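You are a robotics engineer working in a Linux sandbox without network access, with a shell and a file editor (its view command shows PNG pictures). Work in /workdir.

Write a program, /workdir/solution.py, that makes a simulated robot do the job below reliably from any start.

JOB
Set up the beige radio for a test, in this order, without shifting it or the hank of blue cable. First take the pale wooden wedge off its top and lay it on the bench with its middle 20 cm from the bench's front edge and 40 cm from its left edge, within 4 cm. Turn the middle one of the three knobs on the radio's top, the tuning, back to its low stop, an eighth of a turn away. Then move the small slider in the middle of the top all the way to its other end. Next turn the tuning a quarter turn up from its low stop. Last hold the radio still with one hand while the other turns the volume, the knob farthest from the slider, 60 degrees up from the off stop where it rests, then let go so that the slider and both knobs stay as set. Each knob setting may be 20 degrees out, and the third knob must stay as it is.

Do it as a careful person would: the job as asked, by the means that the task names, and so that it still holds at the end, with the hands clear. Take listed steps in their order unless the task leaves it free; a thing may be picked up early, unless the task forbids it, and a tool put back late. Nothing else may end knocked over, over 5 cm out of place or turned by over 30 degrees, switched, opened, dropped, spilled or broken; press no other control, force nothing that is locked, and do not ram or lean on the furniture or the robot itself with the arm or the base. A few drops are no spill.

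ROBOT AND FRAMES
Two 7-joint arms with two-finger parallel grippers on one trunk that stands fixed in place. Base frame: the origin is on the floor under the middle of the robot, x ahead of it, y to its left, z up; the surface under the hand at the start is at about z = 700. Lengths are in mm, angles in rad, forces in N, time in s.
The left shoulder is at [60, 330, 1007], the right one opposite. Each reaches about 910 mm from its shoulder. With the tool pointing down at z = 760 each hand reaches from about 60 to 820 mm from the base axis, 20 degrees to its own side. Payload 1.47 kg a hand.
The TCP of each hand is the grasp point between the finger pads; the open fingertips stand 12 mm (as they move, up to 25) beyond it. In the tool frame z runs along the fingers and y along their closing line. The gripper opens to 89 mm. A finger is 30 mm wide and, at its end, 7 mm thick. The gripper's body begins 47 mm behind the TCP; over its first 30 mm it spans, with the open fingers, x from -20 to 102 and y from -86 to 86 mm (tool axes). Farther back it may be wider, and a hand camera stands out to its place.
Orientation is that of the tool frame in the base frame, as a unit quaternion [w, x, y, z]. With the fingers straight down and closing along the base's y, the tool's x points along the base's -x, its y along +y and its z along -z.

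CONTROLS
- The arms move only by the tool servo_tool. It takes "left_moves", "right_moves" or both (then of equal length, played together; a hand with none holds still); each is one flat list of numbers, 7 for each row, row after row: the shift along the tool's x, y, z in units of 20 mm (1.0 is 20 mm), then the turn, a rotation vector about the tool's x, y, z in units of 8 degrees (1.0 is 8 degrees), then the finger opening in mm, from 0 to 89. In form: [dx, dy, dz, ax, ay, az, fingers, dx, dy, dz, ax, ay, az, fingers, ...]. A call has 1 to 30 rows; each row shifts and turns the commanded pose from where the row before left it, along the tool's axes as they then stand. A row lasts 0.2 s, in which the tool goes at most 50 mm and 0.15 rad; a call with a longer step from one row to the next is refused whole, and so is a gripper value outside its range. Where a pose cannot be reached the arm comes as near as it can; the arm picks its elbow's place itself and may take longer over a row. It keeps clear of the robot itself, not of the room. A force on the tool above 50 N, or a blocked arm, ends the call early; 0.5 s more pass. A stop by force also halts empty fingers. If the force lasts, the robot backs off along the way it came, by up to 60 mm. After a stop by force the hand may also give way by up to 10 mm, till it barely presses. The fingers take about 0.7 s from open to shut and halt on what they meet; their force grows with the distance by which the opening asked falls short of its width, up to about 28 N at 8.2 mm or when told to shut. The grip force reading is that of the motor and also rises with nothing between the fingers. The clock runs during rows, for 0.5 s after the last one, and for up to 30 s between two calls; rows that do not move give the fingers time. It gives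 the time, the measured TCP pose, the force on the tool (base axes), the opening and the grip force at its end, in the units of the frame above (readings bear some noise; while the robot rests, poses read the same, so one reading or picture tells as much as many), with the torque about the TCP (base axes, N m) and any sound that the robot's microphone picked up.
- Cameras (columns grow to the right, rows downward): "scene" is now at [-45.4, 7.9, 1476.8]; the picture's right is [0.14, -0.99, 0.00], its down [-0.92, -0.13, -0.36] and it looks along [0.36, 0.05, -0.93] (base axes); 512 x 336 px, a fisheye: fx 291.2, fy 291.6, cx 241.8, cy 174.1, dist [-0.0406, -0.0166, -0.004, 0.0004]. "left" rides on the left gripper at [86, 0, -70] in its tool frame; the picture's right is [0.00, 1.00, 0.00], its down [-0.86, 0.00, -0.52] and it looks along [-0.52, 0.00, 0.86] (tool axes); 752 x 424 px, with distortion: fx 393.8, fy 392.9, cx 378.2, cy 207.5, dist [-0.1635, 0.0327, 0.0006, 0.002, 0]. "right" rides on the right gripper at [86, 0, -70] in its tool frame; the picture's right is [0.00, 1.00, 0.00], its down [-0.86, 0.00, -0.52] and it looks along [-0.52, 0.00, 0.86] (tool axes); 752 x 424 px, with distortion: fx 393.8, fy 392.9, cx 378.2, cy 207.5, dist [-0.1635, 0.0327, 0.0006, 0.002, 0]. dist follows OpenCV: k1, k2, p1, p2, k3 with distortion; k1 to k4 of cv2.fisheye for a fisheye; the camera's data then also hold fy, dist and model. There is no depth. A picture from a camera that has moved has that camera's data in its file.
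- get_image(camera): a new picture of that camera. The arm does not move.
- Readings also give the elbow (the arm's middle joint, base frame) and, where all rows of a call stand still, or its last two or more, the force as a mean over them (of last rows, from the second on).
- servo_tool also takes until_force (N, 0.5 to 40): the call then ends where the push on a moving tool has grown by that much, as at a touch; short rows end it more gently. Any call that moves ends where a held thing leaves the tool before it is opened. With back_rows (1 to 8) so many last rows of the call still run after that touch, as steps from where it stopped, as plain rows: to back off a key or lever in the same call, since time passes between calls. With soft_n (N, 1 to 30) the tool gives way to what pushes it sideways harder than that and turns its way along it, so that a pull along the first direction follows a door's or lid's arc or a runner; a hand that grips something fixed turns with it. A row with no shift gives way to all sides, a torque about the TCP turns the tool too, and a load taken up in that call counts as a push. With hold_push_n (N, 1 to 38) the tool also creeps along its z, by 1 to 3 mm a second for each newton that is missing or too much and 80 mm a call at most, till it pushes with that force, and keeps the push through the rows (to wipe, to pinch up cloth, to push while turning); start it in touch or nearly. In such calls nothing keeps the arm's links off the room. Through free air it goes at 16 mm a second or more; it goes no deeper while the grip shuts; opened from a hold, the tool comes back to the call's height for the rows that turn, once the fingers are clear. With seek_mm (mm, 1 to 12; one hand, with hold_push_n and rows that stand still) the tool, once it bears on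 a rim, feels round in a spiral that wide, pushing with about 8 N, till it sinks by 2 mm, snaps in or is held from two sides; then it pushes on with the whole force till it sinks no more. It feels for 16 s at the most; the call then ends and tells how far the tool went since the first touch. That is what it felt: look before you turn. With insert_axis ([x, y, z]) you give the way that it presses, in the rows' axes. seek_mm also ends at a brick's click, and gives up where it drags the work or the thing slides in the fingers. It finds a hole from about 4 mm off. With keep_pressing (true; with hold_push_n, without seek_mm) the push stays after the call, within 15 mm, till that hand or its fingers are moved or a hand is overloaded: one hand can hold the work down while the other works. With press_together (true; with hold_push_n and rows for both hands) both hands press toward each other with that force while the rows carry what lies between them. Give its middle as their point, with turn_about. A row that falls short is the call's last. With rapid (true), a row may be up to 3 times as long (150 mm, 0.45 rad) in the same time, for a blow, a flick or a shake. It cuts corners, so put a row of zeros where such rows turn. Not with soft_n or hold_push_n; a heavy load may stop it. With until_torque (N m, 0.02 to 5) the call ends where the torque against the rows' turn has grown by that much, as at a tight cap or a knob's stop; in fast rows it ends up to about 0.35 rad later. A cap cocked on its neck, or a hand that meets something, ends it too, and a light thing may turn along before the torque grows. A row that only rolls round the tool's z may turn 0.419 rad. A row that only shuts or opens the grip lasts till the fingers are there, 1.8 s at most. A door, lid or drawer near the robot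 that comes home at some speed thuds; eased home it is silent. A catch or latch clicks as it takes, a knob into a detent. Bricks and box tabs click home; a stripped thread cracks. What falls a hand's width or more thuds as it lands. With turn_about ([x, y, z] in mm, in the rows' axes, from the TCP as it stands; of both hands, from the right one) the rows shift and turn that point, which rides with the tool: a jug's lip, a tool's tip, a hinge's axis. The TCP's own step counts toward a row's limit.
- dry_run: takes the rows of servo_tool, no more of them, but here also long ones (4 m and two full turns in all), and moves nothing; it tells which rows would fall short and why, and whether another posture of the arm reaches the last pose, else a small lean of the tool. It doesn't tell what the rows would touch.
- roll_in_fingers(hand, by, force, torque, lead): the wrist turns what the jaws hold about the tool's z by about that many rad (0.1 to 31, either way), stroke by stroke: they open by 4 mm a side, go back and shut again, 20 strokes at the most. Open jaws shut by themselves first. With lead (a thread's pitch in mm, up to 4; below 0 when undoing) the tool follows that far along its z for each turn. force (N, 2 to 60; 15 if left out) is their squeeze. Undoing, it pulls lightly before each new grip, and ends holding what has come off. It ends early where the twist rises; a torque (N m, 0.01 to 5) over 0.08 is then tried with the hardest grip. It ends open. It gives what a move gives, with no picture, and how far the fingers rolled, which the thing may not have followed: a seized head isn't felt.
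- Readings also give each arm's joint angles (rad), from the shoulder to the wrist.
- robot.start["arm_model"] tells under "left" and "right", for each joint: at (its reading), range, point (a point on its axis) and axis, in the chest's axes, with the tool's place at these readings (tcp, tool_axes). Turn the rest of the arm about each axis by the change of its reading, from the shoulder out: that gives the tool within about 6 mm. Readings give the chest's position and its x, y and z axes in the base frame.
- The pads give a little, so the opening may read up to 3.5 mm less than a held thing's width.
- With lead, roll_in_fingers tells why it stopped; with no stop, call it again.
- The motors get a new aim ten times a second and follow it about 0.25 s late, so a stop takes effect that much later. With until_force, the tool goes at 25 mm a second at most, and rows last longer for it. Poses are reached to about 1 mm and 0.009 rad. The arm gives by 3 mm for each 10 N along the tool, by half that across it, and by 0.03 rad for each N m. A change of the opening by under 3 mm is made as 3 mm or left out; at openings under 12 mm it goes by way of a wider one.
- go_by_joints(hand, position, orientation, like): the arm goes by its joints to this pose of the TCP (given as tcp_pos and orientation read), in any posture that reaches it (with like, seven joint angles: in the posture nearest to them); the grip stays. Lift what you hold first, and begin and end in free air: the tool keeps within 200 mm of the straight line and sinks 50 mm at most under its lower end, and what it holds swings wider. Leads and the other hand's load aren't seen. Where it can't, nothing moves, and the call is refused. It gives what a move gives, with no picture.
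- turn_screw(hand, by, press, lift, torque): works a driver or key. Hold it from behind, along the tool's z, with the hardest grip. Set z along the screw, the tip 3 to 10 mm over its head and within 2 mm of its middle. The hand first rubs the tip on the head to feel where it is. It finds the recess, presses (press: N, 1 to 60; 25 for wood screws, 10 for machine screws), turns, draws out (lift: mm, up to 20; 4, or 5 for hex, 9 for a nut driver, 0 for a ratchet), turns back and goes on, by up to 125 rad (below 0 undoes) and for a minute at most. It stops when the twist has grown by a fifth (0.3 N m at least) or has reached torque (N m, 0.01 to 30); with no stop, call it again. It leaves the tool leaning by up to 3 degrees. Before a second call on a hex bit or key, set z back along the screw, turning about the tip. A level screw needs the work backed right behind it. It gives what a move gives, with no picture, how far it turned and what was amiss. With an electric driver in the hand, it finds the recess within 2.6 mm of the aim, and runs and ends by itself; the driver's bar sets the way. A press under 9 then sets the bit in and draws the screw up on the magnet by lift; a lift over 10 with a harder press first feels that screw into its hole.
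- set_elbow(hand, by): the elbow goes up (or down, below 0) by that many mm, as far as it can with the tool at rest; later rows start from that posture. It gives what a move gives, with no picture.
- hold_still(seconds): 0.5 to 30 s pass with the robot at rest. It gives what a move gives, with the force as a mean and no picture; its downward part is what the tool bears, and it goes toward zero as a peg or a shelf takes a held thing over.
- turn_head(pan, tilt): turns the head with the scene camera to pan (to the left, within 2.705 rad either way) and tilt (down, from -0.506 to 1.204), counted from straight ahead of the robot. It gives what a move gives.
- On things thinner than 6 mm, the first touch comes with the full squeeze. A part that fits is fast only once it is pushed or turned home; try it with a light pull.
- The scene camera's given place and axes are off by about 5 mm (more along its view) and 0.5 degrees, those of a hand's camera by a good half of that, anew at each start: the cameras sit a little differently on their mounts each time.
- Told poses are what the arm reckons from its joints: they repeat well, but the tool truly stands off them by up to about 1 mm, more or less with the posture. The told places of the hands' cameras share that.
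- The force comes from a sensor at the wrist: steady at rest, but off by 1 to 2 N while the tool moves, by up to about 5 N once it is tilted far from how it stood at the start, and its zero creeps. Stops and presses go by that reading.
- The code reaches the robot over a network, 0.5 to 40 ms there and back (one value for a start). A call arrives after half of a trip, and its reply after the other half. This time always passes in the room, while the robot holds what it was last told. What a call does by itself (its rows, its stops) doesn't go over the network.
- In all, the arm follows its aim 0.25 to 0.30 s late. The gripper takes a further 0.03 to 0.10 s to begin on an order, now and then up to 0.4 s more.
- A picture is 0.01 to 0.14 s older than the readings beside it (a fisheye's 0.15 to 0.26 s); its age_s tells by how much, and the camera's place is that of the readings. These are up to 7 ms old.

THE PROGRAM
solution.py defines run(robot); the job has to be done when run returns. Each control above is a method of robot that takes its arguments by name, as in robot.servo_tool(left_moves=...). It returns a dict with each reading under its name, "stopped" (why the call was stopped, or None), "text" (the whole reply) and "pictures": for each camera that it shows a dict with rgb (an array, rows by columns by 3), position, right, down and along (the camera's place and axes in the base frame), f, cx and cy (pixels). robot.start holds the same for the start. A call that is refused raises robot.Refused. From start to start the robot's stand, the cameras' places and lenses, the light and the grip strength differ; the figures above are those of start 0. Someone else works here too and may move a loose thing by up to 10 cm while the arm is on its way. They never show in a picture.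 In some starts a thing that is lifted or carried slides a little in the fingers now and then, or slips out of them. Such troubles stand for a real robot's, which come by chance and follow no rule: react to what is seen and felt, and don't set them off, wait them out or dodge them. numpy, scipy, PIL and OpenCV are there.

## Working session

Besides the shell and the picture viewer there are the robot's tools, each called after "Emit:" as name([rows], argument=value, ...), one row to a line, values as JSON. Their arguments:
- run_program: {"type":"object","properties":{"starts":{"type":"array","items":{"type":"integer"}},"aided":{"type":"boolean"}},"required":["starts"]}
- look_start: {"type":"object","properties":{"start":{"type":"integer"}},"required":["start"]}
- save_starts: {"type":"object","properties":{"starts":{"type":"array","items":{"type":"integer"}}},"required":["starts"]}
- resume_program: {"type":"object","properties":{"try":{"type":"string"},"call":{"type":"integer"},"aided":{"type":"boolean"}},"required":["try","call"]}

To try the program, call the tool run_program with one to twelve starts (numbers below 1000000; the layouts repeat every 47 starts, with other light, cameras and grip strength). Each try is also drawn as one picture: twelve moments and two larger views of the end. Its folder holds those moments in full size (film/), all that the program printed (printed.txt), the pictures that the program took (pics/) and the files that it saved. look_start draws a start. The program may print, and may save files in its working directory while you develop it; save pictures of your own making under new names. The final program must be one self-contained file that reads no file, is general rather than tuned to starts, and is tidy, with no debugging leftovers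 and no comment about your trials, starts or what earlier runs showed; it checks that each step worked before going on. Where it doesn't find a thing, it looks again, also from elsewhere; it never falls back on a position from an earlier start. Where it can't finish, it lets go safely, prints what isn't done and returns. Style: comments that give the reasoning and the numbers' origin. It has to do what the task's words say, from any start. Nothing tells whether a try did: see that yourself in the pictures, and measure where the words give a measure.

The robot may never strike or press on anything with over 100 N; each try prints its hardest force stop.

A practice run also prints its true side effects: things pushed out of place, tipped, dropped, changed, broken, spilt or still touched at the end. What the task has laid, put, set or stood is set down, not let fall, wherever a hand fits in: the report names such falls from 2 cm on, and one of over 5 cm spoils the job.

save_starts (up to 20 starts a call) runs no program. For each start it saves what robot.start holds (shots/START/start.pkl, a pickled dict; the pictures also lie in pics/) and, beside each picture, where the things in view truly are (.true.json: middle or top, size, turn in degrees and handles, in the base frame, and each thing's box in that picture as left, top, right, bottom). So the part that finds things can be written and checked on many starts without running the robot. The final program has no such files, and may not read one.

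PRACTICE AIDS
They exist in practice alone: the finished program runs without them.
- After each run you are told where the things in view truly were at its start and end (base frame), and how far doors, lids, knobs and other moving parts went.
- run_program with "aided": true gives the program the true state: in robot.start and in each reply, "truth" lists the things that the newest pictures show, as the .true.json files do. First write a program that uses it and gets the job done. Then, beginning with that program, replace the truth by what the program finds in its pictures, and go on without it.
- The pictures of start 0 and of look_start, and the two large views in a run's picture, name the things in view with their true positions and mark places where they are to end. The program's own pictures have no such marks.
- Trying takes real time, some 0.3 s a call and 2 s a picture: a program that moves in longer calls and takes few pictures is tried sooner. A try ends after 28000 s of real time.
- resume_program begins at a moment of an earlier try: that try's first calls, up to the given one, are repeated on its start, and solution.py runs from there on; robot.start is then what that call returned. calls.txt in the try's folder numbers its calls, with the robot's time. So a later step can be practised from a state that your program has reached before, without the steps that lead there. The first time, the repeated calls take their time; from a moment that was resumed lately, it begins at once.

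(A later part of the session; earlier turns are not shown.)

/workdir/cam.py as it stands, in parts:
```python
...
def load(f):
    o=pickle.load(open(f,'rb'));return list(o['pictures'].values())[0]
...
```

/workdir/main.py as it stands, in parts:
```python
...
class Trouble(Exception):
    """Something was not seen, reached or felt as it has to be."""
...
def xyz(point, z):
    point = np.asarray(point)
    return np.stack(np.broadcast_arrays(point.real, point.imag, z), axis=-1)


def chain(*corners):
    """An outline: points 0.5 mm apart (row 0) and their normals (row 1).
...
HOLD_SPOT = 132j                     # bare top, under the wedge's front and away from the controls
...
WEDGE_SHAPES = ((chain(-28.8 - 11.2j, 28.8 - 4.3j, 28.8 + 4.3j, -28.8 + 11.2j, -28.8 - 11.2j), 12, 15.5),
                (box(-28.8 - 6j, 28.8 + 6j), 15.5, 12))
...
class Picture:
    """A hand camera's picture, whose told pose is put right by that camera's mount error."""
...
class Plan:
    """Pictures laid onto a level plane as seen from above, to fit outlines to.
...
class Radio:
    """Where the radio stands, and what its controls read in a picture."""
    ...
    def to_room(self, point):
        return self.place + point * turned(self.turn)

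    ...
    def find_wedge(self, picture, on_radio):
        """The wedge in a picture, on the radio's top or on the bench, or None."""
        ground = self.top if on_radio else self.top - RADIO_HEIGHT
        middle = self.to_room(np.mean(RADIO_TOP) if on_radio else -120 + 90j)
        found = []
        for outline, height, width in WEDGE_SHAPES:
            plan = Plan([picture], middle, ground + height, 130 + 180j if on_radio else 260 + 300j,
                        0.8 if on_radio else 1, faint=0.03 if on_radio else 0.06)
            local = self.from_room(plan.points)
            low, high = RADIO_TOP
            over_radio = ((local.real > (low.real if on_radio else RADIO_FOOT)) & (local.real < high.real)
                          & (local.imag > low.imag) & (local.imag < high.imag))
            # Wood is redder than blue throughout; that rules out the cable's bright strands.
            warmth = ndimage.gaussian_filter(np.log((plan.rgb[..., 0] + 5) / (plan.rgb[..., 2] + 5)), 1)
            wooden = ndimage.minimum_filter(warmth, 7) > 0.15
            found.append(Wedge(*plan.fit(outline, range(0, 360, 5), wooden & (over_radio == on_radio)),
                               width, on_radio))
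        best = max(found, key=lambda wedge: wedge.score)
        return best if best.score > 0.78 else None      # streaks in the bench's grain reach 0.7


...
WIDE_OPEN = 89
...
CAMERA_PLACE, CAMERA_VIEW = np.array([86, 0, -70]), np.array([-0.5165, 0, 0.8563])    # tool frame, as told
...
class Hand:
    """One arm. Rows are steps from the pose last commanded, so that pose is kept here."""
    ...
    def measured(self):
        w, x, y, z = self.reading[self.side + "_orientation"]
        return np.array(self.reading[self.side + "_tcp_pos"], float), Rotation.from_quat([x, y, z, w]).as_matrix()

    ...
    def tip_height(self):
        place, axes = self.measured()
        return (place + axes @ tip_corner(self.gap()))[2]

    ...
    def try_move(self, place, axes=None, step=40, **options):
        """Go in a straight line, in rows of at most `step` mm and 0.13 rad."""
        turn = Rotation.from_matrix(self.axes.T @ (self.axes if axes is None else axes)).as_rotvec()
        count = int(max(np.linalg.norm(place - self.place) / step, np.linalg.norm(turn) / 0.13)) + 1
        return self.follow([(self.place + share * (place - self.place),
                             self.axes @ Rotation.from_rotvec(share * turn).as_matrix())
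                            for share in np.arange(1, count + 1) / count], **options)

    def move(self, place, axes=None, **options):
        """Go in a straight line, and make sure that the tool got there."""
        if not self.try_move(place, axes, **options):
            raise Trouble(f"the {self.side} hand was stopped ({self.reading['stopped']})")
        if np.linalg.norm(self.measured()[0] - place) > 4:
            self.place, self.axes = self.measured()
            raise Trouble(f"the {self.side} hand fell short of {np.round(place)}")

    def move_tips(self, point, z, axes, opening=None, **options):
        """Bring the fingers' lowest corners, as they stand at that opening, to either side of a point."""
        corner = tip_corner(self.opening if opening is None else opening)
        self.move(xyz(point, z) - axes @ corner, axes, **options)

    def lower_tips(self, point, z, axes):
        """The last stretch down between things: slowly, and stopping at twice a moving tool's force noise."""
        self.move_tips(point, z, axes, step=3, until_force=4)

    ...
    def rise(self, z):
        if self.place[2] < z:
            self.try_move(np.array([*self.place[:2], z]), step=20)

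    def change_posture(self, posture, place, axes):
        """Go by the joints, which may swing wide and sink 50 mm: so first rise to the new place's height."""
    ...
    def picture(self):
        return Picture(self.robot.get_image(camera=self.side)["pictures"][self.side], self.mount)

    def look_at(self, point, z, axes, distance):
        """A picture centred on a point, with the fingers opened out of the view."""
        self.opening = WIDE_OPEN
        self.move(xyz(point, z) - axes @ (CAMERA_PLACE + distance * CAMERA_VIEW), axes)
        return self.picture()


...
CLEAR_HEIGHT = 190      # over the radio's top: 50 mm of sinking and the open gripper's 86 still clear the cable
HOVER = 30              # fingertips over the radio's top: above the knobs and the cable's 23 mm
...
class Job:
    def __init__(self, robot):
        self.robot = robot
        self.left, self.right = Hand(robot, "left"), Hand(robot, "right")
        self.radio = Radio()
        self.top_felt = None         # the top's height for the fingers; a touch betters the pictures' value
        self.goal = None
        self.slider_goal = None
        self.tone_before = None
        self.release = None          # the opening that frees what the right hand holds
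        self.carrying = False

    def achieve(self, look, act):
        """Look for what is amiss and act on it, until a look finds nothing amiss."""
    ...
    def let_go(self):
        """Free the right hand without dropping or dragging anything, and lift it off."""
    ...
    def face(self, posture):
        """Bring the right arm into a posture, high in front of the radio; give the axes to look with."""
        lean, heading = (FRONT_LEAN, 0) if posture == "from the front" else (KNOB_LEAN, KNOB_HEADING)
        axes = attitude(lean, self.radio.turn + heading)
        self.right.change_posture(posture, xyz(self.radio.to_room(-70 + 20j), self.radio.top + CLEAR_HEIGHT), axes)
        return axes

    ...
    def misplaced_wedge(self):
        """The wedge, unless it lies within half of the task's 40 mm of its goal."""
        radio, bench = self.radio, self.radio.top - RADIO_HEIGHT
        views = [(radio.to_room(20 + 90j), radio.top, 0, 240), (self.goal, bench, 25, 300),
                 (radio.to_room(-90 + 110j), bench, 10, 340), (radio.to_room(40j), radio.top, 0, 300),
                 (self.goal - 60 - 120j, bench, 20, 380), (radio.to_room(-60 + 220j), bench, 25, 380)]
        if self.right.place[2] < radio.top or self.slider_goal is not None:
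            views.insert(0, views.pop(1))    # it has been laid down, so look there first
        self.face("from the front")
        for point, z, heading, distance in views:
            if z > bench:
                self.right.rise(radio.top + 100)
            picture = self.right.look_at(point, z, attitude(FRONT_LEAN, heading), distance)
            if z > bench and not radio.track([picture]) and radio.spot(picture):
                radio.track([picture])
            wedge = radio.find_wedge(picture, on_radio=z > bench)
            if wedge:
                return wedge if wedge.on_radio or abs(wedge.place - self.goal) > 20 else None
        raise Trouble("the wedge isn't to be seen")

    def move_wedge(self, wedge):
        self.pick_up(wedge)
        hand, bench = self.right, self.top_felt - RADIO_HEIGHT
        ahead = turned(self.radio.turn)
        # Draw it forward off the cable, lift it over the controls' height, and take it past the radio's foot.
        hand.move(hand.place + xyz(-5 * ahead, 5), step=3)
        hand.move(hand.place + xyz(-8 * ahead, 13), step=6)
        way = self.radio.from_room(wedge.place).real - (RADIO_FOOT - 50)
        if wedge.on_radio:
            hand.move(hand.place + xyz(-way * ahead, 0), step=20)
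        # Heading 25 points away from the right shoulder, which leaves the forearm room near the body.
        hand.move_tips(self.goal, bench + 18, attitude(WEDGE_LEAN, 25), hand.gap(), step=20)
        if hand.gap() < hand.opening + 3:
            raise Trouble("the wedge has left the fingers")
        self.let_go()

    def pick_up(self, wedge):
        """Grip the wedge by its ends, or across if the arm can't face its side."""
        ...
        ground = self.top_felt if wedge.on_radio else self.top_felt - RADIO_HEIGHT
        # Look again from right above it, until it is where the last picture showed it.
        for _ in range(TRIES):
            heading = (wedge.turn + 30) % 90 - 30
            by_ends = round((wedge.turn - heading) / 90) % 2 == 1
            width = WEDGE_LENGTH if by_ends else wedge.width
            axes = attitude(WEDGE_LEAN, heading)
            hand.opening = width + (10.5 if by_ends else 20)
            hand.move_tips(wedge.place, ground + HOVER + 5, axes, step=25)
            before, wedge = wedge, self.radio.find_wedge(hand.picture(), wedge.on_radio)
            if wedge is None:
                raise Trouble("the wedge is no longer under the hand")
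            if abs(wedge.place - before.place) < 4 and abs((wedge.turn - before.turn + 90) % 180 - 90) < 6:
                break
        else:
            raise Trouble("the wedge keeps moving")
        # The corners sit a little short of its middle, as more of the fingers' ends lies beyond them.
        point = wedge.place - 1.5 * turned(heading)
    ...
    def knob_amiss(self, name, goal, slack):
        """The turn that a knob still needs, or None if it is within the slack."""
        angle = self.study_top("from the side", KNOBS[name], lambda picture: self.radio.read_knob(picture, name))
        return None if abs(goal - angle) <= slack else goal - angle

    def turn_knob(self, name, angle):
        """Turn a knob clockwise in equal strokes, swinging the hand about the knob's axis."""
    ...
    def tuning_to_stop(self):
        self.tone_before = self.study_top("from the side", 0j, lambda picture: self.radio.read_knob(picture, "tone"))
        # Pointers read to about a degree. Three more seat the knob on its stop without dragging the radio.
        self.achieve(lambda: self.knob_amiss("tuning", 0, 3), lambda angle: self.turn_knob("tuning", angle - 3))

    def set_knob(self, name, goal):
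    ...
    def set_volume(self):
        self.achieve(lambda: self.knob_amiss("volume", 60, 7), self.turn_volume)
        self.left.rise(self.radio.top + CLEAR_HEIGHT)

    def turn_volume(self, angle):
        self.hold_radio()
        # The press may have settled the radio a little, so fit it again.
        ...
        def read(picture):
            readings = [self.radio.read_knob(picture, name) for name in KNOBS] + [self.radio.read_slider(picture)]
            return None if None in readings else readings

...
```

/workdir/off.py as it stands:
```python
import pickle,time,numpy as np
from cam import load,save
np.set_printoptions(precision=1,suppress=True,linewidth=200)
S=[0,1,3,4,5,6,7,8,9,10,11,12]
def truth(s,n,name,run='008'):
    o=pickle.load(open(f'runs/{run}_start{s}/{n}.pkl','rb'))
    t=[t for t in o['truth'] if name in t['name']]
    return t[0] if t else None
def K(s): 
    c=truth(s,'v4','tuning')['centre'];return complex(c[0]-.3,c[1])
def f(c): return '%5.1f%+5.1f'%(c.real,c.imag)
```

Emit:
run_program(starts=[3], aided=true)

```text
start 3: the program ran to its end; ended at 266 s after 166 calls; force stops 0; side effects: none; picture: runs/010_start3/film.png
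truly, at the start (base frame, mm): pale wooden wedge middle [816.0, 50.0, 806.0], turned -90.0 degrees; repair bench top top [765.0, -152.0, 700.0], turned -90.0 degrees; radio tuning knob middle [791.0, -67.0, 806.0], turned to 45.0 degrees (shut 0.0, open 270.0); radio mode slider middle [790.0, -5.0, 803.0], slid to 0.0 (shut 0.0, open 12.0); portable radio middle [815.0, -4.0, 756.0], turned -90.0 degrees; radio volume knob middle [791.0, -90.0, 806.0], turned to 0.0 degrees (shut 0.0, open 270.0)
truly, at the end (base frame, mm): pale wooden wedge middle [612.0, 75.0, 706.0], turned -63.0 degrees; repair bench top top [765.0, -152.0, 700.0], turned -90.0 degrees; radio tuning knob middle [791.0, -67.0, 806.0], turned to 89.3 degrees (shut 0.0, open 270.0); radio mode slider middle [790.0, -17.0, 803.0], slid to 12.0 (shut 0.0, open 12.0); portable radio middle [815.0, -4.0, 756.0], turned -90.0 degrees; radio volume knob middle [791.0, -90.0, 806.0], turned to 59.1 degrees (shut 0.0, open 270.0); radio tone knob middle [791.0, -44.0, 806.0], turned to 0.0 degrees (shut 0.0, open 270.0); blue cable hank middle [883.0, 56.0, 762.0], turned -90.0 degrees; new four-inch woofer middle [760.0, 250.0, 724.0], turned -90.0 degrees; amplifier board middle [806.0, -203.0, 766.0], turned -90.0 degrees; blue amplifier lead middle [851.0, -191.0, 754.0]; small transformer middle [918.0, -207.0, 763.0], turned -132.0 degrees; insulating tape middle [880.0, 320.0, 709.0], turned -90.0 degrees; three-inch woofer middle [849.0, -256.0, 767.0], turned -78.0 degrees; left bench drawer middle [575.0, 120.0, 597.0], slid to 0.0 (shut 0.0, open 280.0); broken control panel middle [1038.0, -168.0, 770.0], turned -83.0 degrees
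truly, parts that move: radio tuning knob turns from 0 (shut) to 270 (open) degrees: 45 at the start, 0 to 89.3 on the way, 89.3 at the end; radio mode slider slides from 0 (shut) to 12 (open) mm: 0 at the start, 0 to 12 on the way, 12 at the end; radio volume knob turns from 0 (shut) to 270 (open) degrees: 0 at the start, 0 to 59.1 on the way, 59.1 at the end; radio tone knob turns from 0 (shut) to 270 (open) degrees: 0 at the start, 0 to 0 on the way, 0 at the end; left bench drawer slides from 0 (shut) to 280 (open) mm: 0 at the start, 0 to 0 on the way, 0 at the end; right bench drawer slides from 0 (shut) to 280 (open) mm: 0 at the start, 0 to 0 on the way, 0 at the end
Tuning 90, volume 57, third knob moved by -2 degrees; slider 0.2 mm from its end.
The radio is set up.
```

```bash
cd /workdir; cat > lg.sh <<'E'
#!/bin/bash
sed -e 's/  */ /g; s/\[ /[/g; s/, /,/g; s/\.0\b//g; s/survey_radio/sr/; s/move_tips/mt/; s/study_top/st/; s/turn_knob/tk/; s/stopped in row/STOP/' $1 | grep -v "fit n1017" | cut -c1-${2:-150}
E
chmod +x lg.sh; ./lg.sh runs/010_start3/log.txt
```

```text
1 2s l find_things<<module> tip [409.7 380.1 1103.3] F [-0.2 0.9 0.9] gap 88.7 0 
2 4s r find_radio<find_things tip [494.9 -59.3 1086.9] F [0.3 0.5 0.3] gap 88.7 0.1 
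3 pic find_radio<find_things tuning=45 mode=0 volume=0 tone=0 [815,-4,756]-90 [816,50,806]-90
 > fit n1357 0.59 796.9,-67 -0.4
4 7s r look_at<sr tip [727.6 -71.9 959.1] F [0.6 0.4 0.1] gap 88.7 0.2 
5 pic look_at<sr tuning=45 mode=0 volume=0 tone=0 [815,-4,756]-90 [816,50,806]-90
6 9s r rise<change_posture tip [727.9 -72. 981.1] F [0.2 0.2 0.1] gap 88.7 0 
7 12s r change_posture<face tip [726. -48.6 971.3] F [0.9 1.3 -0.7] gap 88.7 0.1 [-0.332,0.735,0.846,1.459,0.152,0.646,-1.059]
8 13s r look_at<sr tip [791.8 -95.3 844.1] F [1. 1.2 -0.9] gap 88.7 0.1 
9 pic look_at<sr tuning=45 mode=0 volume=0 tone=0 [815,-4,756]-90 [816,50,806]-90
10 15s r look_at<sr tip [762.4 -127.2 878.5] F [0.9 1.3 -0.4] gap 88.7 0 
11 pic look_at<sr tuning=45 mode=0 volume=0 tone=0 [815,-4,756]-90 [816,50,806]-90
12 17s r rise<change_posture tip [762.5 -127.3 970.7] F [1.1 1.6 -0.6] gap 88.7 0 
13 20s r change_posture<face tip [721.4 -46.2 971.2] F [0.7 0. 0.2] gap 88.7 0.1 [0.984,0.62,-0.689,1.506,0.18,0.581,0.387]
14 22s r look_at<sr tip [721.6 -41.7 872.9] F [1.1 -0.1 0.6] gap 88.7 0 
15 pic look_at<sr tuning=45 mode=0 volume=0 tone=0 [815,-4,756]-90 [816,50,806]-90
16 24s r look_at<sr tip [756.7 -41.4 840.4] F [1.3 0.2 -0.2] gap 88.7 0.2 
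17 pic look_at<sr tuning=45 mode=0 volume=0 tone=0 [815,-4,756]-90 [816,50,806]-90
18 25s r look_at<sr tip [766. -41.7 937.6] F [0.6 0.1 0.3] gap 88.7 0.1 
19 pic look_at<sr tuning=45 mode=0 volume=0 tone=0 [815,-4,756]-90 [816,50,806]-90
 > fit n828 0.79 791.9,-67.7 -0
 > fit n828 0.68 790.4,-68.2 0
 > fit n828 0.39 791.9,-68.2 -0
 > fit n828 0.94 791.4,-67.8 -0
 > fit n828 0.93 791.3,-67.7 -0.2
 > fit n828 0.93 791.4,-67.8 -0
 > fit n828 0.93 791.4,-67.8 -0
 > measure_top 799.4653521617015
 > fit n828 0.94 791.4,-67.8 -0
20 30s l find_goal<find_things tip [409.4 379.6 1103.4] F [-0.3 0.3 0.5] gap 88.7 0 
21 pic find_goal<find_things tuning=45 mode=0 volume=0 tone=0 [815,-4,756]-90 [816,50,806]-90
22 31s l find_goal<find_things tip [389.1 469.7 1103.5] F [-0.2 0.7 0.5] gap 88.7 0.1 
23 pic find_goal<find_things tuning=45 mode=0 volume=0 tone=0 [815,-4,756]-90 [816,50,806]-90
 > fit n1300 0.85 408.4,472.5 0.2
 > find_goal ('610.2,73.4',array([-0.3,-1.8,4.3,-1.3,-1.5,0.9]))
24 33s r look_at<misplaced_wedge tip [759.4 22.1 914.3] F [0.9 0.2 0.2] gap 88.7 0.1 
25 pic look_at<misplaced_wedge tuning=45 mode=0 volume=0 tone=0 [815,-4,756]-90 [816,50,806]-90
 > fit n828 0.94 791.1,-68.4 0.1
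 > fit n294 0.92 814.6,49 267.5
 > fit n278 0.83 861.9,-74 90
26 36s r mt<pick_up tip [815.5 48.9 834.8] F [1.5 0.1 0.5] gap 68 0.1 
27 pic pick_up<move_wedge tuning=45 volume=0 tone=0 [815,-4,756]-90 [816,50,806]-90
 > fit n294 0.97 814.7,49 268.4
 > fit n278 0.88 860.8,-67.6 89.2
28 41s r mt<lower_tips tip [812.9 48.6 803.7] F [1. 0.1 0.4] gap 68 0 
29 42s r feel<pick_up tip [812.9 48.7 802.9] F [1.1 -0. 0.3] gap 68 0.1 
30 43s r feel<pick_up tip [813.3 49. 801.7] F [1. -0. 0.2] gap 68 0.1 
31 44s r feel<pick_up tip [813.3 48.9 800.8] F [1. 0.1 0.4] gap 68 0 
32 46s r feel<pick_up tip [813.4 48.7 800.2] F [1.1 -0.2 0.4] gap 68 0 
33 47s r feel<pick_up tip [813.5 48.9 800.1] F [1. -0.5 1.8] gap 68 0 
34 48s r mt<pick_up tip [811.6 49.4 802.7] F [1.1 -0.2 0.2] gap 68 0 
35 49s r grip<pick_up tip [813.1 49.3 801.7] F [1.2 -0.2 0.1] gap 60 0 
36 51s r grip<pick_up tip [813.4 49.4 801.5] F [1.1 -0.2 0.2] gap 58.3 23.7 
37 52s r move_wedge<lay_wedge tip [808.9 49.2 807.1] F [0.9 0. 0.2] gap 58.3 24.2 
38 54s r move_wedge<lay_wedge tip [800.2 48.8 819.9] F [1.1 0.1 0.2] gap 58.3 24 
39 56s r move_wedge<lay_wedge tip [685. 48. 819.9] F [0.7 -0.2 0.3] gap 58.3 23.2 
40 58s r mt<move_wedge tip [609.6 73.1 717.9] F [1.2 0.9 -0.1] gap 58.3 23.3 
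41 61s r set_down<let_go tip [610.4 73.3 705.4] F [1.2 0.8 -0.1] gap 58.3 23.8 
42 62s r grip<set_down tip [610.4 73.3 705.5] F [1.2 0.8 -0.1] gap 58.3 24 
43 63s r feel<set_down tip [610.4 73.4 704.6] F [1.3 0.8 -0.1] gap 58.3 23.6 
44 64s r feel<set_down tip [610.3 73.5 703.2] F [1.4 0.7 -0.1] gap 58.3 24.5 
45 65s r feel<set_down tip [610.4 73.4 702.4] F [1.3 0.7 -0.1] gap 58.3 23.5 
46 67s r feel<set_down tip [610.2 73.5 701.6] F [1.2 0.8 0.3] gap 58.3 23.7 
47 68s r feel<set_down tip [610.2 73.5 701.5] F [1. 0.5 2.2] gap 58.3 24.2 
48 69s r grip<let_go tip [607.3 72.1 702.8] F [1.5 0.7 0.3] gap 73.9 0 
49 71s r rise<let_go tip [607.8 72. 762.7] F [1.2 0.7 -0.1] gap 73.9 0 
50 72s r look_at<misplaced_wedge tip [559.8 49.7 874.2] F [0.3 0.2 0. ] gap 88.7 0 
51 pic look_at<misplaced_wedge tuning=45 mode=0 volume=0 tone=0 [815,-4,756]-90 [612,75,706]-63
 > fit n294 0.97 611.5,73.9 295.6
 > fit n278 0.72 612.7,74.4 110.7
52 77s r rise<change_posture tip [559.7 49.6 971.2] F [0.9 0.4 0.2] gap 88.7 0.1 
53 80s r change_posture<face tip [720.7 -50.8 969.9] F [0.9 1.6 -0.5] gap 88.7 0.1 [-0.347,0.717,0.853,1.491,0.171,0.639,-1.082]
54 82s r look_at<st tip [770.8 -121.1 844.5] F [1.1 1.1 -0.7] gap 88.7 0 
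55 pic look_at<st tuning=45 mode=0 volume=0 tone=0 [815,-4,756]-90 [612,75,706]-63
 > fit n828 0.96 791.4,-67.5 -0
 > fit n97 0.86 791.4,-44.6 174.8
 > read_knob ('tone',0.1)
56 83s r look_at<st tip [770.7 -120. 844.5] F [0.9 1.5 -0.4] gap 88.7 0 
57 pic look_at<st tuning=45 mode=0 volume=0 tone=0 [815,-4,756]-90 [612,75,706]-63
 > fit n828 0.96 791.3,-67.3 -0
 > fit n97 0.90 791.4,-67.3 133.4
 > read_knob ('tuning',45.1)
58 85s r mt<tk tip [791.6 -66.6 830.2] F [1.1 1.5 -0.3] gap 20.7 0.1 
59 87s r mt<lower_tips tip [791.3 -67. 804.6] F [1.1 1.4 -0.4] gap 20.3 0 
60 89s r grip<tk tip [791.3 -67.2 804.7] F [1.2 1.3 -0.3] gap 12 3.6 
61 91s r swing<tk tip [791.2 -67.4 804.7] F [0.8 1.5 -0.4] gap 12 3.3 
62 92s r grip<tk tip [791.4 -67.3 804.6] F [0.9 1.6 -0.7] gap 21.3 0 
63 94s r swing<tk tip [791.1 -67.8 804.6] F [1.1 1.4 -0.5] gap 21.3 0 
64 96s r grip<tk tip [791.1 -67.9 804.8] F [1.2 1.3 -0.6] gap 12 4.4 
65 98s r swing<tk tip [790.9 -68.2 804.9] F [0.5 -0.2 -0.4] gap 12 4.8 
66 99s r grip<tk tip [791.3 -67.6 804.3] F [0.8 1.1 -0.7] gap 20.7 0 
67 101s r swing<tk tip [791.3 -68.1 804.6] F [1.2 1.3 -0.5] gap 20.7 0 
68 102s r grip<tk tip [791.2 -67.9 804.8] F [1. 1.4 -0.4] gap 12 4.9 
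69 105s r swing<tk tip [791.1 -68.1 804.8] F [0.9 1.5 -0.4] gap 12 4.2 
70 106s r grip<tk tip [791.1 -68.1 804.7] F [0.9 1.6 -0.6] gap 20.7 0.1 
71 107s r grip<let_go tip [791.1 -68.1 804.7] F [0.9 1.6 -0.6] gap 20.7 0.1 
72 109s r rise<let_go tip [791.4 -67.5 864.2] F [0.7 1.7 -0.7] gap 20.7 0 
73 110s r look_at<st tip [769.9 -120.3 845.2] F [0.7 1.3 -0.7] gap 88.7 0 
74 pic look_at<st tuning=2.6 mode=0 volume=0 tone=0 [815,-4,756]-90 [612,75,706]-63
 > fit n828 0.96 791.4,-67.4 -0.1
 > fit n97 0.91 791.5,-67.5 174.8
 > read_knob ('tuning',3)
75 112s r mt<tk tip [790.9 -67.9 830.2] F [1.2 1.6 -0.5] gap 20.7 0 
76 115s r mt<lower_tips tip [790.9 -67.7 805.1] F [0.8 1.4 -0.3] gap 20.7 0.1 
77 117s r grip<tk tip [790.9 -67.8 805.2] F [0.8 1.4 -0.3] gap 12 4.9 
78 118s r swing<tk tip [791. -68.1 805.5] F [0.8 1. -0.5] gap 12 4 
79 120s r grip<tk tip [791. -68. 805.4] F [0.8 1.5 -0.6] gap 20.7 0 
80 121s r grip<let_go tip [791. -68. 805.4] F [0.9 1.6 -0.6] gap 20.7 0.1 
81 123s r rise<let_go tip [791.1 -67.4 865.2] F [0.8 1.5 -0.4] gap 20.7 0.1 
82 124s r look_at<st tip [770.3 -120.3 845.7] F [0.8 1.3 -0.7] gap 88.7 0.2 
83 pic look_at<st tuning=0 mode=0 volume=0 tone=0 [815,-4,756]-90 [612,75,706]-63
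 > fit n828 0.96 791.3,-67.3 -0
 > fit n97 0.91 790.9,-67.3 179.1
 > read_knob ('tuning',-0.4)
84 127s r rise<change_posture tip [770.7 -120.1 971.5] F [0.8 1.6 -0.6] gap 88.7 0.2 
85 129s r change_posture<face tip [715.8 -47.1 971.1] F [0.6 0.1 0. ] gap 88.7 0.2 [0.995,0.597,-0.688,1.539,0.155,0.565,0.394]
86 131s r look_at<st tip [742.1 -21.4 854. ] F [1. 0.3 -0.2] gap 88.7 0 
87 pic look_at<st tuning=0 mode=0 volume=0 tone=0 [815,-4,756]-90 [612,75,706]-63
 > fit n828 0.96 791.3,-68.1 -0.2
 > fit n58 0.76 791,-6.1 -1.1
 > read_slider -0.5,62
88 133s r mt<push_slider tip [790.8 8.7 830.5] F [1.1 0.2 0.1] gap 0 17.5 
89 136s r mt<lower_tips tip [791.2 8. 802.3] F [0.9 0.1 0.3] gap 0 18 
90 140s r mt<push_slider tip [790.8 -6.6 802.6] F [0.2 1.5 0.1] gap 0 18 
91 141s r feel<push_slider tip [790.9 -6.6 802.6] F [0.2 1.3 0.1] gap 0 17.4 
92 142s r feel<push_slider tip [790.9 -7.1 802.7] F [0.6 1.7 -0. ] gap 0 17.6 
93 144s r feel<push_slider tip [790.8 -7.3 802.5] F [0.8 2.5 -0.1] gap 0 17.3 
94 145s r push_slider<move_slider tip [790.9 -5.6 802.6] F [0.9 0.1 0.2] gap 0 17.4 
95 147s r rise<let_go tip [790.8 -5.2 862.5] F [0.9 0. 0.3] gap 0 17.5 
96 148s r look_at<st tip [742.8 -22. 853.6] F [0.4 -0.2 0.2] gap 88.7 0.1 
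97 pic look_at<st tuning=0 mode=12 volume=0 tone=0 [815,-4,756]-90 [612,75,706]-63
 > fit n828 0.96 791.2,-68 -0.1
 > fit n58 0.79 789.9,-17.9 0
 > read_slider -1.3,50
98 150s r rise<change_posture tip [742.6 -21.5 971.4] F [0.8 0. 0.4] gap 88.7 0.1 
99 154s r change_posture<face tip [720.8 -50.2 970.3] F [1. 1.4 -0.6] gap 88.7 0 [-0.353,0.723,0.862,1.491,0.157,0.637,-1.072]
100 156s r look_at<st tip [770.2 -120.4 844.1] F [1.1 1.3 -0.8] gap 88.7 0 
101 pic look_at<st tuning=0 mode=12 volume=0 tone=0 [815,-4,756]-90 [612,75,706]-63
 > fit n828 0.96 791.1,-67.5 -0
 > fit n97 0.92 790.8,-67.6 177.6
 > read_knob ('tuning',1)
102 158s r mt<tk tip [791.2 -67.7 829.7] F [0.9 1.7 -0.8] gap 20.7 0.1 
103 160s r mt<lower_tips tip [791.1 -67.5 804.9] F [0.8 1.6 -0.7] gap 20.7 0.1 
104 162s r grip<tk tip [791. -67.5 805.1] F [0.8 1.7 -0.6] gap 12 9.1 
105 165s r swing<tk tip [791.4 -67.6 805.1] F [1.1 1.4 -0.5] gap 12 9.2 
106 166s r grip<tk tip [791.4 -67.6 805. ] F [1.1 1.3 -0.6] gap 20.7 0.1 
107 168s r swing<tk tip [791. -68. 804.2] F [0.6 1.6 -0.8] gap 20.7 0.1 
108 169s r grip<tk tip [791.1 -68.1 804.4] F [0.8 1.5 -0.7] gap 12 4.8 
109 172s r swing<tk tip [790.9 -68.1 804.6] F [1. 1.3 -0.5] gap 12 5 
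110 173s r grip<tk tip [791. -68.1 804.5] F [1. 1.3 -0.6] gap 20.7 0.1 
111 175s r swing<tk tip [791.4 -67.7 804.8] F [0.7 1.5 -0.7] gap 20.7 0.2 
112 177s r grip<tk tip [791.1 -67.8 804.9] F [0.5 1.4 -0.7] gap 12 4.9 
113 179s r swing<tk tip [791.5 -67.8 804.8] F [1.2 3.1 -0.4] gap 12 4.5 
114 181s r grip<tk tip [791.2 -67.8 804.8] F [1.1 1.6 -0.6] gap 20.7 0 
115 182s r swing<tk tip [790.8 -68.1 805.1] F [0.6 1.5 -0.8] gap 20.7 0.1 
116 184s r grip<tk tip [791. -68.3 805.2] F [1.1 1.4 -0.8] gap 12 4.1 
117 187s r swing<tk tip [790.7 -68.4 805.1] F [1. 1.3 -0.6] gap 12 4.2 
118 188s r grip<tk tip [790.7 -68.3 805.1] F [1.1 1.3 -0.7] gap 20.7 0 
119 189s r grip<let_go tip [790.7 -68.3 805.1] F [1.1 1.3 -0.7] gap 20.7 0 
120 191s r rise<let_go tip [790.8 -67.8 864.5] F [0.9 1.3 -0.5] gap 20.7 0.1 
121 192s r look_at<st tip [770.1 -120.8 845.6] F [0.6 1.4 -0.6] gap 88.7 0.1 
122 pic look_at<st tuning=89.3 mode=12 volume=0 tone=0 [815,-4,756]-90 [612,75,706]-63
 > fit n828 0.96 791.5,-67.4 -0
 > fit n97 0.92 791.7,-67.4 91.3
 > read_knob ('tuning',89.5)
123 194s r look_at<st tip [770.5 -144.2 845.1] F [0.8 1.5 -0.6] gap 88.7 0.1 
124 pic look_at<st tuning=89.3 mode=12 volume=0 tone=0 [815,-4,756]-90 [612,75,706]-63
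 > fit n828 0.96 791.7,-67 -0.2
 > fit n97 0.94 791.2,-90.3 178.9
 > read_knob ('volume',0.1)
125 198s l change_posture<hold_radio tip [706.8 146.5 970.6] F [0.1 0.4 -0.3] gap 88.7 0 [0.072,0.335,0.216,1.813,-0.038,0.393,-0.066]
126 200s l mt<hold_radio tip [791.6 64.8 839.4] F [0.5 -0.2 -0.5] gap 29.6 0.1 
127 204s l mt<lower_tips tip [792.6 64.9 803.2] F [0.4 0.1 -0.5] gap 29.6 0 
128 205s l feel<hold_radio tip [792.7 65.1 802.2] F [0.3 0.2 -0.3] gap 29.6 0.1 
129 206s l feel<hold_radio tip [792.6 65.2 801.1] F [0.3 0.1 -0.4] gap 29.6 0.1 
130 207s l feel<hold_radio tip [792.6 65.1 800.3] F [0.3 0.1 -0.5] gap 29.6 0 
131 209s l feel<hold_radio tip [792.6 65. 800.1] F [0.1 0.1 0.6] gap 30 0 
132 210s l feel<hold_radio tip [792.6 64.9 800. ] F [0.3 -0.1 1.5] gap 30 0.1 
133 211s l feel<hold_radio tip [792.6 64.9 800. ] F [-0.3 0.2 3. ] gap 30 0 
134 212s l feel<hold_radio tip [792.6 64.9 800. ] F [-1. 0.5 4.1] gap 30 0.2 
135 213s l feel<hold_radio tip [792.7 65. 800. ] F [-1.7 0.7 5.2] gap 30 0.1 
136 214s l feel<hold_radio tip [792.7 65. 800. ] F [-2.4 1. 6.2] gap 30 0.3 
137 216s l feel<hold_radio tip [792.7 64.9 800. ] F [-1.1 0.8 6.5] gap 30 0.4 
138 217s l feel<hold_radio tip [792.7 64.9 800. ] F [-1.7 1.1 7.5] gap 30 0.1 
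139 218s r look_at<st tip [770. -143.9 845.6] F [1. 1.5 -0.7] gap 88.7 0 LF 7.4 
140 pic look_at<st tuning=89.3 mode=12 volume=0 tone=0 [815,-4,756]-90 [612,75,706]-63
 > fit n828 0.96 791.6,-67.2 -0
 > fit n97 0.92 791.3,-90.4 175.5
 > read_knob ('volume',0.8)
141 220s r mt<tk tip [791.4 -91.2 830.4] F [0.8 1.8 -0.7] gap 20.3 0 LF 7.3 
142 222s r mt<lower_tips tip [791.7 -90.9 805.1] F [0.9 1.7 -0.6] gap 20.3 0 LF 7.4 
143 224s r grip<tk tip [791.5 -90.8 805.2] F [0.7 1.8 -0.6] gap 12 3.4 LF 7.5 
144 226s r swing<tk tip [791.3 -90.9 805.1] F [2.3 3.2 -0.4] gap 12 2.5 LF 7.5 
145 228s r grip<tk tip [791.5 -91.2 805.3] F [1.1 1.7 -0.5] gap 20.7 0.1 LF 7.3 
146 230s r swing<tk tip [791.2 -90.9 805.3] F [0.7 1.5 -0.7] gap 20.7 0 LF 7.3 
147 231s r grip<tk tip [791.1 -90.9 805.1] F [1.4 1.7 -0.8] gap 12 9.7 LF 7.5 
148 234s r swing<tk tip [791.3 -91. 805.3] F [2. 2.5 -0.4] gap 12 9.6 LF 7.5 
149 235s r grip<tk tip [791.1 -90.9 805.6] F [1. 1.5 -0.5] gap 20.7 0.1 LF 7.5 
150 237s r swing<tk tip [791.3 -91.1 805.4] F [0.7 1.6 -0.7] gap 20.7 0 LF 7.5 
151 238s r grip<tk tip [791.4 -91.2 805.5] F [1.6 1.7 -0.7] gap 11.6 10 LF 7.4 
152 241s r swing<tk tip [791.2 -90.9 805.7] F [2.1 3.3 -0.4] gap 11.6 9.5 LF 7.3 
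153 242s r grip<tk tip [791.3 -91.3 805.8] F [1.2 1.7 -0.5] gap 20.3 0 LF 7.3 
154 243s r grip<let_go tip [791.3 -91.2 805.8] F [1.2 1.2 -0.5] gap 20.3 0.1 LF 7.4 
155 245s r rise<let_go tip [791.7 -91.6 865.4] F [1.1 1.5 -0.5] gap 20.3 0.1 LF 7.4 
156 246s r look_at<st tip [770.8 -144.2 846.3] F [0.6 1.5 -0.7] gap 88.7 0.1 LF 7.7 
157 pic look_at<st tuning=89.3 mode=12 volume=59.1 tone=0 [815,-4,756]-90 [612,75,706]-63
 > fit n828 0.90 791.4,-66.7 -0.2
 > fit n97 0.93 791.4,-90.1 119.1
 > read_knob ('volume',58.5)
158 250s l rise<set_volume tip [792.1 64.9 960.3] F [0.1 0.3 -0.4] gap 29.6 0.1 
159 252s r rise<change_posture tip [770.7 -143.7 971.5] F [0.8 1.4 -0.6] gap 88.7 0 
160 254s r change_posture<face tip [715.9 -46.9 970.7] F [0.7 0.1 0.1] gap 88.7 0.2 [0.998,0.599,-0.691,1.541,0.157,0.564,0.4]
161 256s r look_at<st tip [743.5 -46.9 853.9] F [1.1 0.2 0.2] gap 88.7 0 
162 pic look_at<st tuning=89.3 mode=12 volume=59.1 tone=0 [815,-4,756]-90 [612,75,706]-63
 > fit n828 0.91 791.3,-67.6 -0.2
 > fit n97 0.94 791.6,-45.2 175.5
 > read_knob ('tone',-1.6)
 > fit n97 0.96 791.6,-68.2 90.6
 > read_knob ('tuning',90.5)
 > fit n97 0.92 791.6,-91.3 122.3
 > read_knob ('volume',57.1)
 > fit n58 0.61 789.8,-17.9 -2.7
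 > read_slider -1.7,49.8
163 259s r look_at<misplaced_wedge tip [559.4 49.5 873.4] F [0.4 0.5 -0.2] gap 88.7 0 
164 pic look_at<misplaced_wedge tuning=89.3 mode=12 volume=59.1 tone=0 [815,-4,756]-90 [612,75,706]-63
 > fit n294 0.97 611.6,73.9 295.4
 > fit n278 0.73 612.8,74.2 110.8
165 264s r rise<let_go tip [559.5 49. 933.6] F [0.9 0.3 0.1] gap 88.7 0.1 
166 266s r rise<withdraw tip [559.5 49.1 970.6] F [0.9 0.4 -0.2] gap 88.7 0 
```

View /workdir/runs/010_start3/film.png

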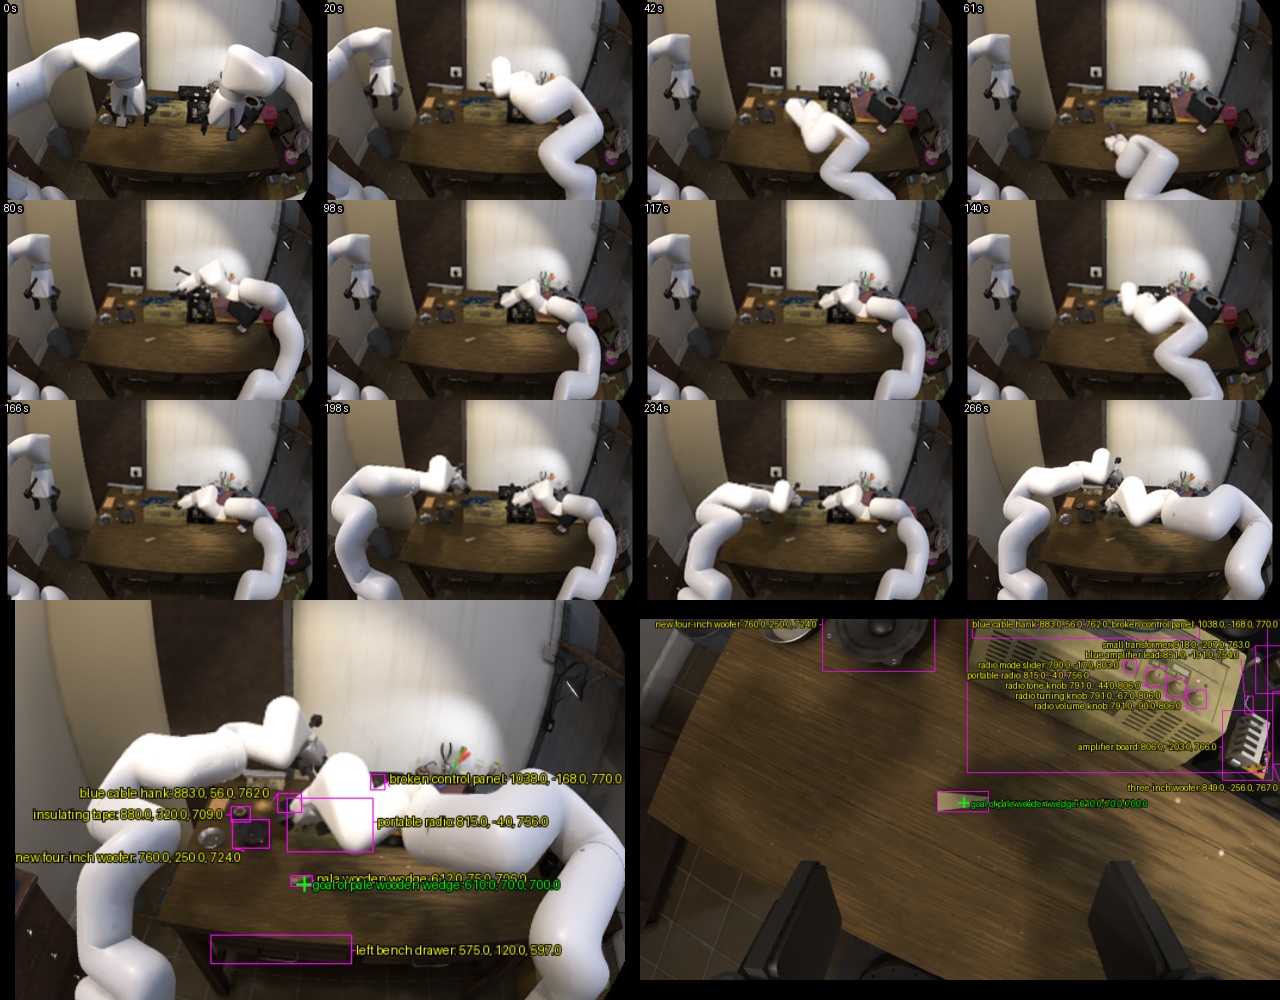

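```bash
cd /workdir; cat main.py > solution.py; cat >> solution.py <<'E'

def run(robot):
    np.set_printoptions(precision=1,suppress=True)
    h=Hand(robot,'right')
    h.try_move(np.array([500,-60,1100.]));print(h.measured()[0])
    h.try_move(np.array([700,-60,1100.]));print(h.measured()[0],h.reading['stopped'],h.reading['text'][:300])
    h.try_move(h.place+[-150,0,0]);print(h.place,h.measured()[0])
    h.try_move(np.array([635,-60,1100.]));print(h.place,h.measured()[0],h.reading['stopped'])
    h.try_move(h.place+[-150,0,0]);print(h.place,h.measured()[0])
E
cat > t.py <<'E'
from main import *
import main
from off import *
M=pickle.load(open('m008c.pkl','rb'))
def shape(w0,w1,k):
    a,b,c,d=-28.8-w0*1j,28.8-w1*1j,28.8+w1*1j,-28.8+w0*1j
    return np.hstack([chain(a,b),chain(c,d)]+[chain(b,c),chain(d,a)]*k)
for sh in (((shape(11.2,4.3,2),12,15.5),),((shape(6,6,3),15.5,12),)):
  main.WEDGE_SHAPES=sh
  fit=Plan.fit;res=[]
  def spy(s,*a,**k):
    r=fit(s,*a,**k);res.append(r[0]);return r
  Plan.fit=spy
  for s in S[:8]:
    r=Radio();r.place=K(s);res.clear()
    for n,on in (('v4',1),('w0',1),('w1',1),('w3',1),('s0',1),('k0',1),('w5',0),('k0',0),('survey',0),('v4',0)):
        r.find_wedge(Picture(load(f'runs/008_start{s}/{n}.pkl'),M[s][:6]),bool(on))
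    print(s,' '.join('%.2f'%x for x in res))
  Plan.fit=fit
E
python t.py
```

```text
0 0.94 0.97 0.97 0.61 0.64 0.69 0.96 0.96 0.63 0.58
1 0.94 0.97 0.96 0.62 0.61 0.69 0.96 0.95 0.72 0.59
3 0.94 0.97 0.96 0.65 0.62 0.66 0.96 0.96 0.72 0.62
4 0.93 0.97 0.95 0.63 0.67 0.70 0.96 0.95 0.71 0.59
5 0.95 0.97 0.97 0.62 0.63 0.67 0.96 0.96 0.59 0.64
6 0.94 0.97 0.97 0.67 0.63 0.72 0.96 0.96 0.74 0.59
7 0.93 0.97 0.96 0.61 0.62 0.70 0.96 0.95 0.70 0.58
8 0.94 0.97 0.96 0.64 0.62 0.70 0.96 0.95 0.71 0.69
0 0.70 0.75 0.77 0.76 0.76 0.76 0.79 0.75 0.61 0.55
1 0.70 0.76 0.77 0.76 0.75 0.77 0.79 0.74 0.68 0.55
3 0.68 0.77 0.77 0.76 0.75 0.75 0.77 0.74 0.60 0.55
4 0.71 0.66 0.76 0.76 0.75 0.76 0.79 0.75 0.63 0.54
5 0.69 0.77 0.77 0.72 0.75 0.76 0.79 0.73 0.63 0.55
6 0.70 0.76 0.76 0.76 0.76 0.76 0.79 0.74 0.64 0.55
7 0.70 0.76 0.77 0.76 0.75 0.75 0.78 0.74 0.64 0.55
8 0.71 0.66 0.77 0.70 0.76 0.77 0.78 0.74 0.75 0.55
```

Emit:
run_program(starts=[3], aided=true)

```text
start 3: the program ran to its end; ended at 9 s after 5 calls; force stops 0; side effects: none; picture: runs/011_start3/film.png
truly, at the start (base frame, mm): pale wooden wedge middle [816.0, 50.0, 806.0], turned -90.0 degrees; repair bench top top [765.0, -152.0, 700.0], turned -90.0 degrees; radio tuning knob middle [791.0, -67.0, 806.0], turned to 45.0 degrees (shut 0.0, open 270.0); radio mode slider middle [790.0, -5.0, 803.0], slid to 0.0 (shut 0.0, open 12.0); portable radio middle [815.0, -4.0, 756.0], turned -90.0 degrees; radio volume knob middle [791.0, -90.0, 806.0], turned to 0.0 degrees (shut 0.0, open 270.0)
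truly, at the end (base frame, mm): pale wooden wedge middle [816.0, 50.0, 806.0], turned -90.0 degrees; repair bench top top [765.0, -152.0, 700.0], turned -90.0 degrees; radio tuning knob middle [791.0, -67.0, 806.0], turned to 45.0 degrees (shut 0.0, open 270.0); radio mode slider middle [790.0, -5.0, 803.0], slid to 0.0 (shut 0.0, open 12.0); portable radio middle [815.0, -4.0, 756.0], turned -90.0 degrees; radio volume knob middle [791.0, -90.0, 806.0], turned to 0.0 degrees (shut 0.0, open 270.0)
truly, parts that move: radio tuning knob turns from 0 (shut) to 270 (open) degrees: 45 at the start, 45 to 45 on the way, 45 at the end; radio mode slider slides from 0 (shut) to 12 (open) mm: 0 at the start, 0 to 0 on the way, 0 at the end; radio volume knob turns from 0 (shut) to 270 (open) degrees: 0 at the start, 0 to 0 on the way, 0 at the end; radio tone knob turns from 0 (shut) to 270 (open) degrees: 0 at the start, 0 to 0 on the way, 0 at the end
[ 499.7  -59.4 1099.3]
[ 628.6  -60.1 1098.6] None clock: 3.8
left_tcp_pos: [374.5, 115.8, 1105.2]
left_orientation: [0.0, 0.0, 1.0, 0.0]
left_force: [0.0, 0.1, 0.1]
left_wrist_torque: [-0.02, 0.01, 0.01]
left_finger_gap: 88.7
left_finger_force: 0.1
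left_joint angles: [0.908, -0.335, -0.25, 1.97, -0.082, 1.497, -2.464]
left_elbow: [40.9, 375.9, 1300
[ 550.  -60. 1100.] [ 478.4  -60.  1099.3]
[ 635.  -60. 1100.] [ 563.5  -59.8 1099.4] None
[ 485.  -60. 1100.] [ 413.   -60.2 1099.3]
```

```bash
cd /workdir; python - <<'E'
s=open('main.py').read()
def rep(a,b):
    global s
    assert s.count(a)==1,(s.count(a),a)
    s=s.replace(a,b)
rep('''        for outline, height, width in WEDGE_SHAPES:
''','''        # It gets onto its side only by a fall; on the radio, the handle would pass for that shape.
        for outline, height, width in WEDGE_SHAPES[:1 if on_radio else 2]:
''')
rep('''        if np.linalg.norm(self.measured()[0] - place) > 4:
            self.place, self.axes = self.measured()
            raise Trouble(f"the {self.side} hand fell short of {np.round(place)}")
''','''        if not self.arrived():
            raise Trouble(f"the {self.side} hand fell short of {np.round(place)}")

    def arrived(self):
        """Whether the free tool stands as commanded. If not, the robot counts on from where it stands."""
        place, axes = self.measured()
        if np.linalg.norm(place - self.place) < 4 and Rotation.from_matrix(axes.T @ self.axes).magnitude() < 0.05:
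            return True
        self.place, self.axes = place, axes
        return False
''')
rep('''            self.try_move(np.array([*self.place[:2], z]), step=20)
''','''            self.try_move(np.array([*self.place[:2], z]), step=20)
            self.arrived()
''')
rep('''        """A picture centred on a point, with the fingers opened out of the view."""
        self.opening = WIDE_OPEN
        self.move(xyz(point, z) - axes @ (CAMERA_PLACE + distance * CAMERA_VIEW), axes)
        return self.picture()
''','''        """A picture centred on a point, as nearly as the arm can, with the fingers opened out of the view."""
        self.opening = WIDE_OPEN
        if not self.try_move(xyz(point, z) - axes @ (CAMERA_PLACE + distance * CAMERA_VIEW), axes):
            raise Trouble(f"the {self.side} hand was stopped ({self.reading['stopped']})")
        self.arrived()
        return self.picture()
''')
rep('''        if self.right.place[2] < radio.top or self.slider_goal is not None:
            views.insert(0, views.pop(1))    # it has been laid down, so look there first
        self.face("from the front")
        for point, z, heading, distance in views:
            if z > bench:
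                self.right.rise(radio.top + 100)
''','''        if self.wedge_laid:
            views.insert(0, views.pop(1))
        self.face("from the front")
        self.right.rise(radio.top + 70)
        for point, z, heading, distance in views:
''')
rep('''        self.carrying = False

''','''        self.carrying = self.wedge_laid = False

''')
rep('''        if wedge.on_radio:
            hand.move(hand.place + xyz(-way * ahead, 0), step=20)
''','''        if way > 0:
            hand.move(hand.place + xyz(-way * ahead, 0), step=20)
''')
rep('''            raise Trouble("the wedge has left the fingers")
        self.let_go()
''','''            raise Trouble("the wedge has left the fingers")
        self.let_go()
        self.wedge_laid = True
''')
rep('''            hand.move_tips(wedge.place, ground + HOVER + 5, axes, step=25)
''','''            if hand.tip_height() > ground + HOVER + 10:
                hand.move_tips(wedge.place, self.top_felt + HOVER + 5, axes, step=25)
            if not wedge.on_radio:
                hand.lower_tips(wedge.place, ground + HOVER + 5, axes)
''')
rep('''        # Pointers read to about a degree. Three more seat the knob on its stop without dragging the radio.
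        self.achieve(lambda: self.knob_amiss("tuning", 0, 3), lambda angle: self.turn_knob("tuning", angle - 3))
''','''        # Pointers read to about a degree. Six more make up for slip and seat the knob on its stop.
        self.achieve(lambda: self.knob_amiss("tuning", 0, 3), lambda angle: self.turn_knob("tuning", angle - 6))
''')
rep('''        self.left.rise(self.radio.top + CLEAR_HEIGHT)

''','''        self.left.rise(self.radio.top + CLEAR_HEIGHT)
        self.left.move(xyz(self.radio.to_room(HOLD_SPOT - 150 + 250j), self.left.place[2]))

''')
open('main.py','w').write(s)
E
grep -n "tip_height() > ground" -B8 -A12 main.py
```

```text
658-        ground = self.top_felt if wedge.on_radio else self.top_felt - RADIO_HEIGHT
659-        # Look again from right above it, until it is where the last picture showed it.
660-        for _ in range(TRIES):
661-            heading = (wedge.turn + 30) % 90 - 30
662-            by_ends = round((wedge.turn - heading) / 90) % 2 == 1
663-            width = WEDGE_LENGTH if by_ends else wedge.width
664-            axes = attitude(WEDGE_LEAN, heading)
665-            hand.opening = width + (10.5 if by_ends else 20)
666:            if hand.tip_height() > ground + HOVER + 10:
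667-                hand.move_tips(wedge.place, self.top_felt + HOVER + 5, axes, step=25)
668-            if not wedge.on_radio:
669-                hand.lower_tips(wedge.place, ground + HOVER + 5, axes)
670-            before, wedge = wedge, self.radio.find_wedge(hand.picture(), wedge.on_radio)
671-            if wedge is None:
672-                raise Trouble("the wedge is no longer under the hand")
673-            if abs(wedge.place - before.place) < 4 and abs((wedge.turn - before.turn + 90) % 180 - 90) < 6:
674-                break
675-        else:
676-            raise Trouble("the wedge keeps moving")
677-        # The corners sit a little short of its middle, as more of the fingers' ends lies beyond them.
678-        point = wedge.place - 1.5 * turned(heading)
```

```bash
cd /workdir; python - <<'E'
s=open('main.py').read()
a='''            if hand.tip_height() > ground + HOVER + 10:
                hand.move_tips(wedge.place, self.top_felt + HOVER + 5, axes, step=25)
'''
b='''            hand.rise(self.top_felt + HOVER + 20)
            hand.move_tips(wedge.place, self.top_felt + HOVER + 5, axes, step=25)
'''
assert a in s
open('main.py','w').write(s.replace(a,b))
E
cat main.py dbg.py > solution.py
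```

```text
(no output)
```

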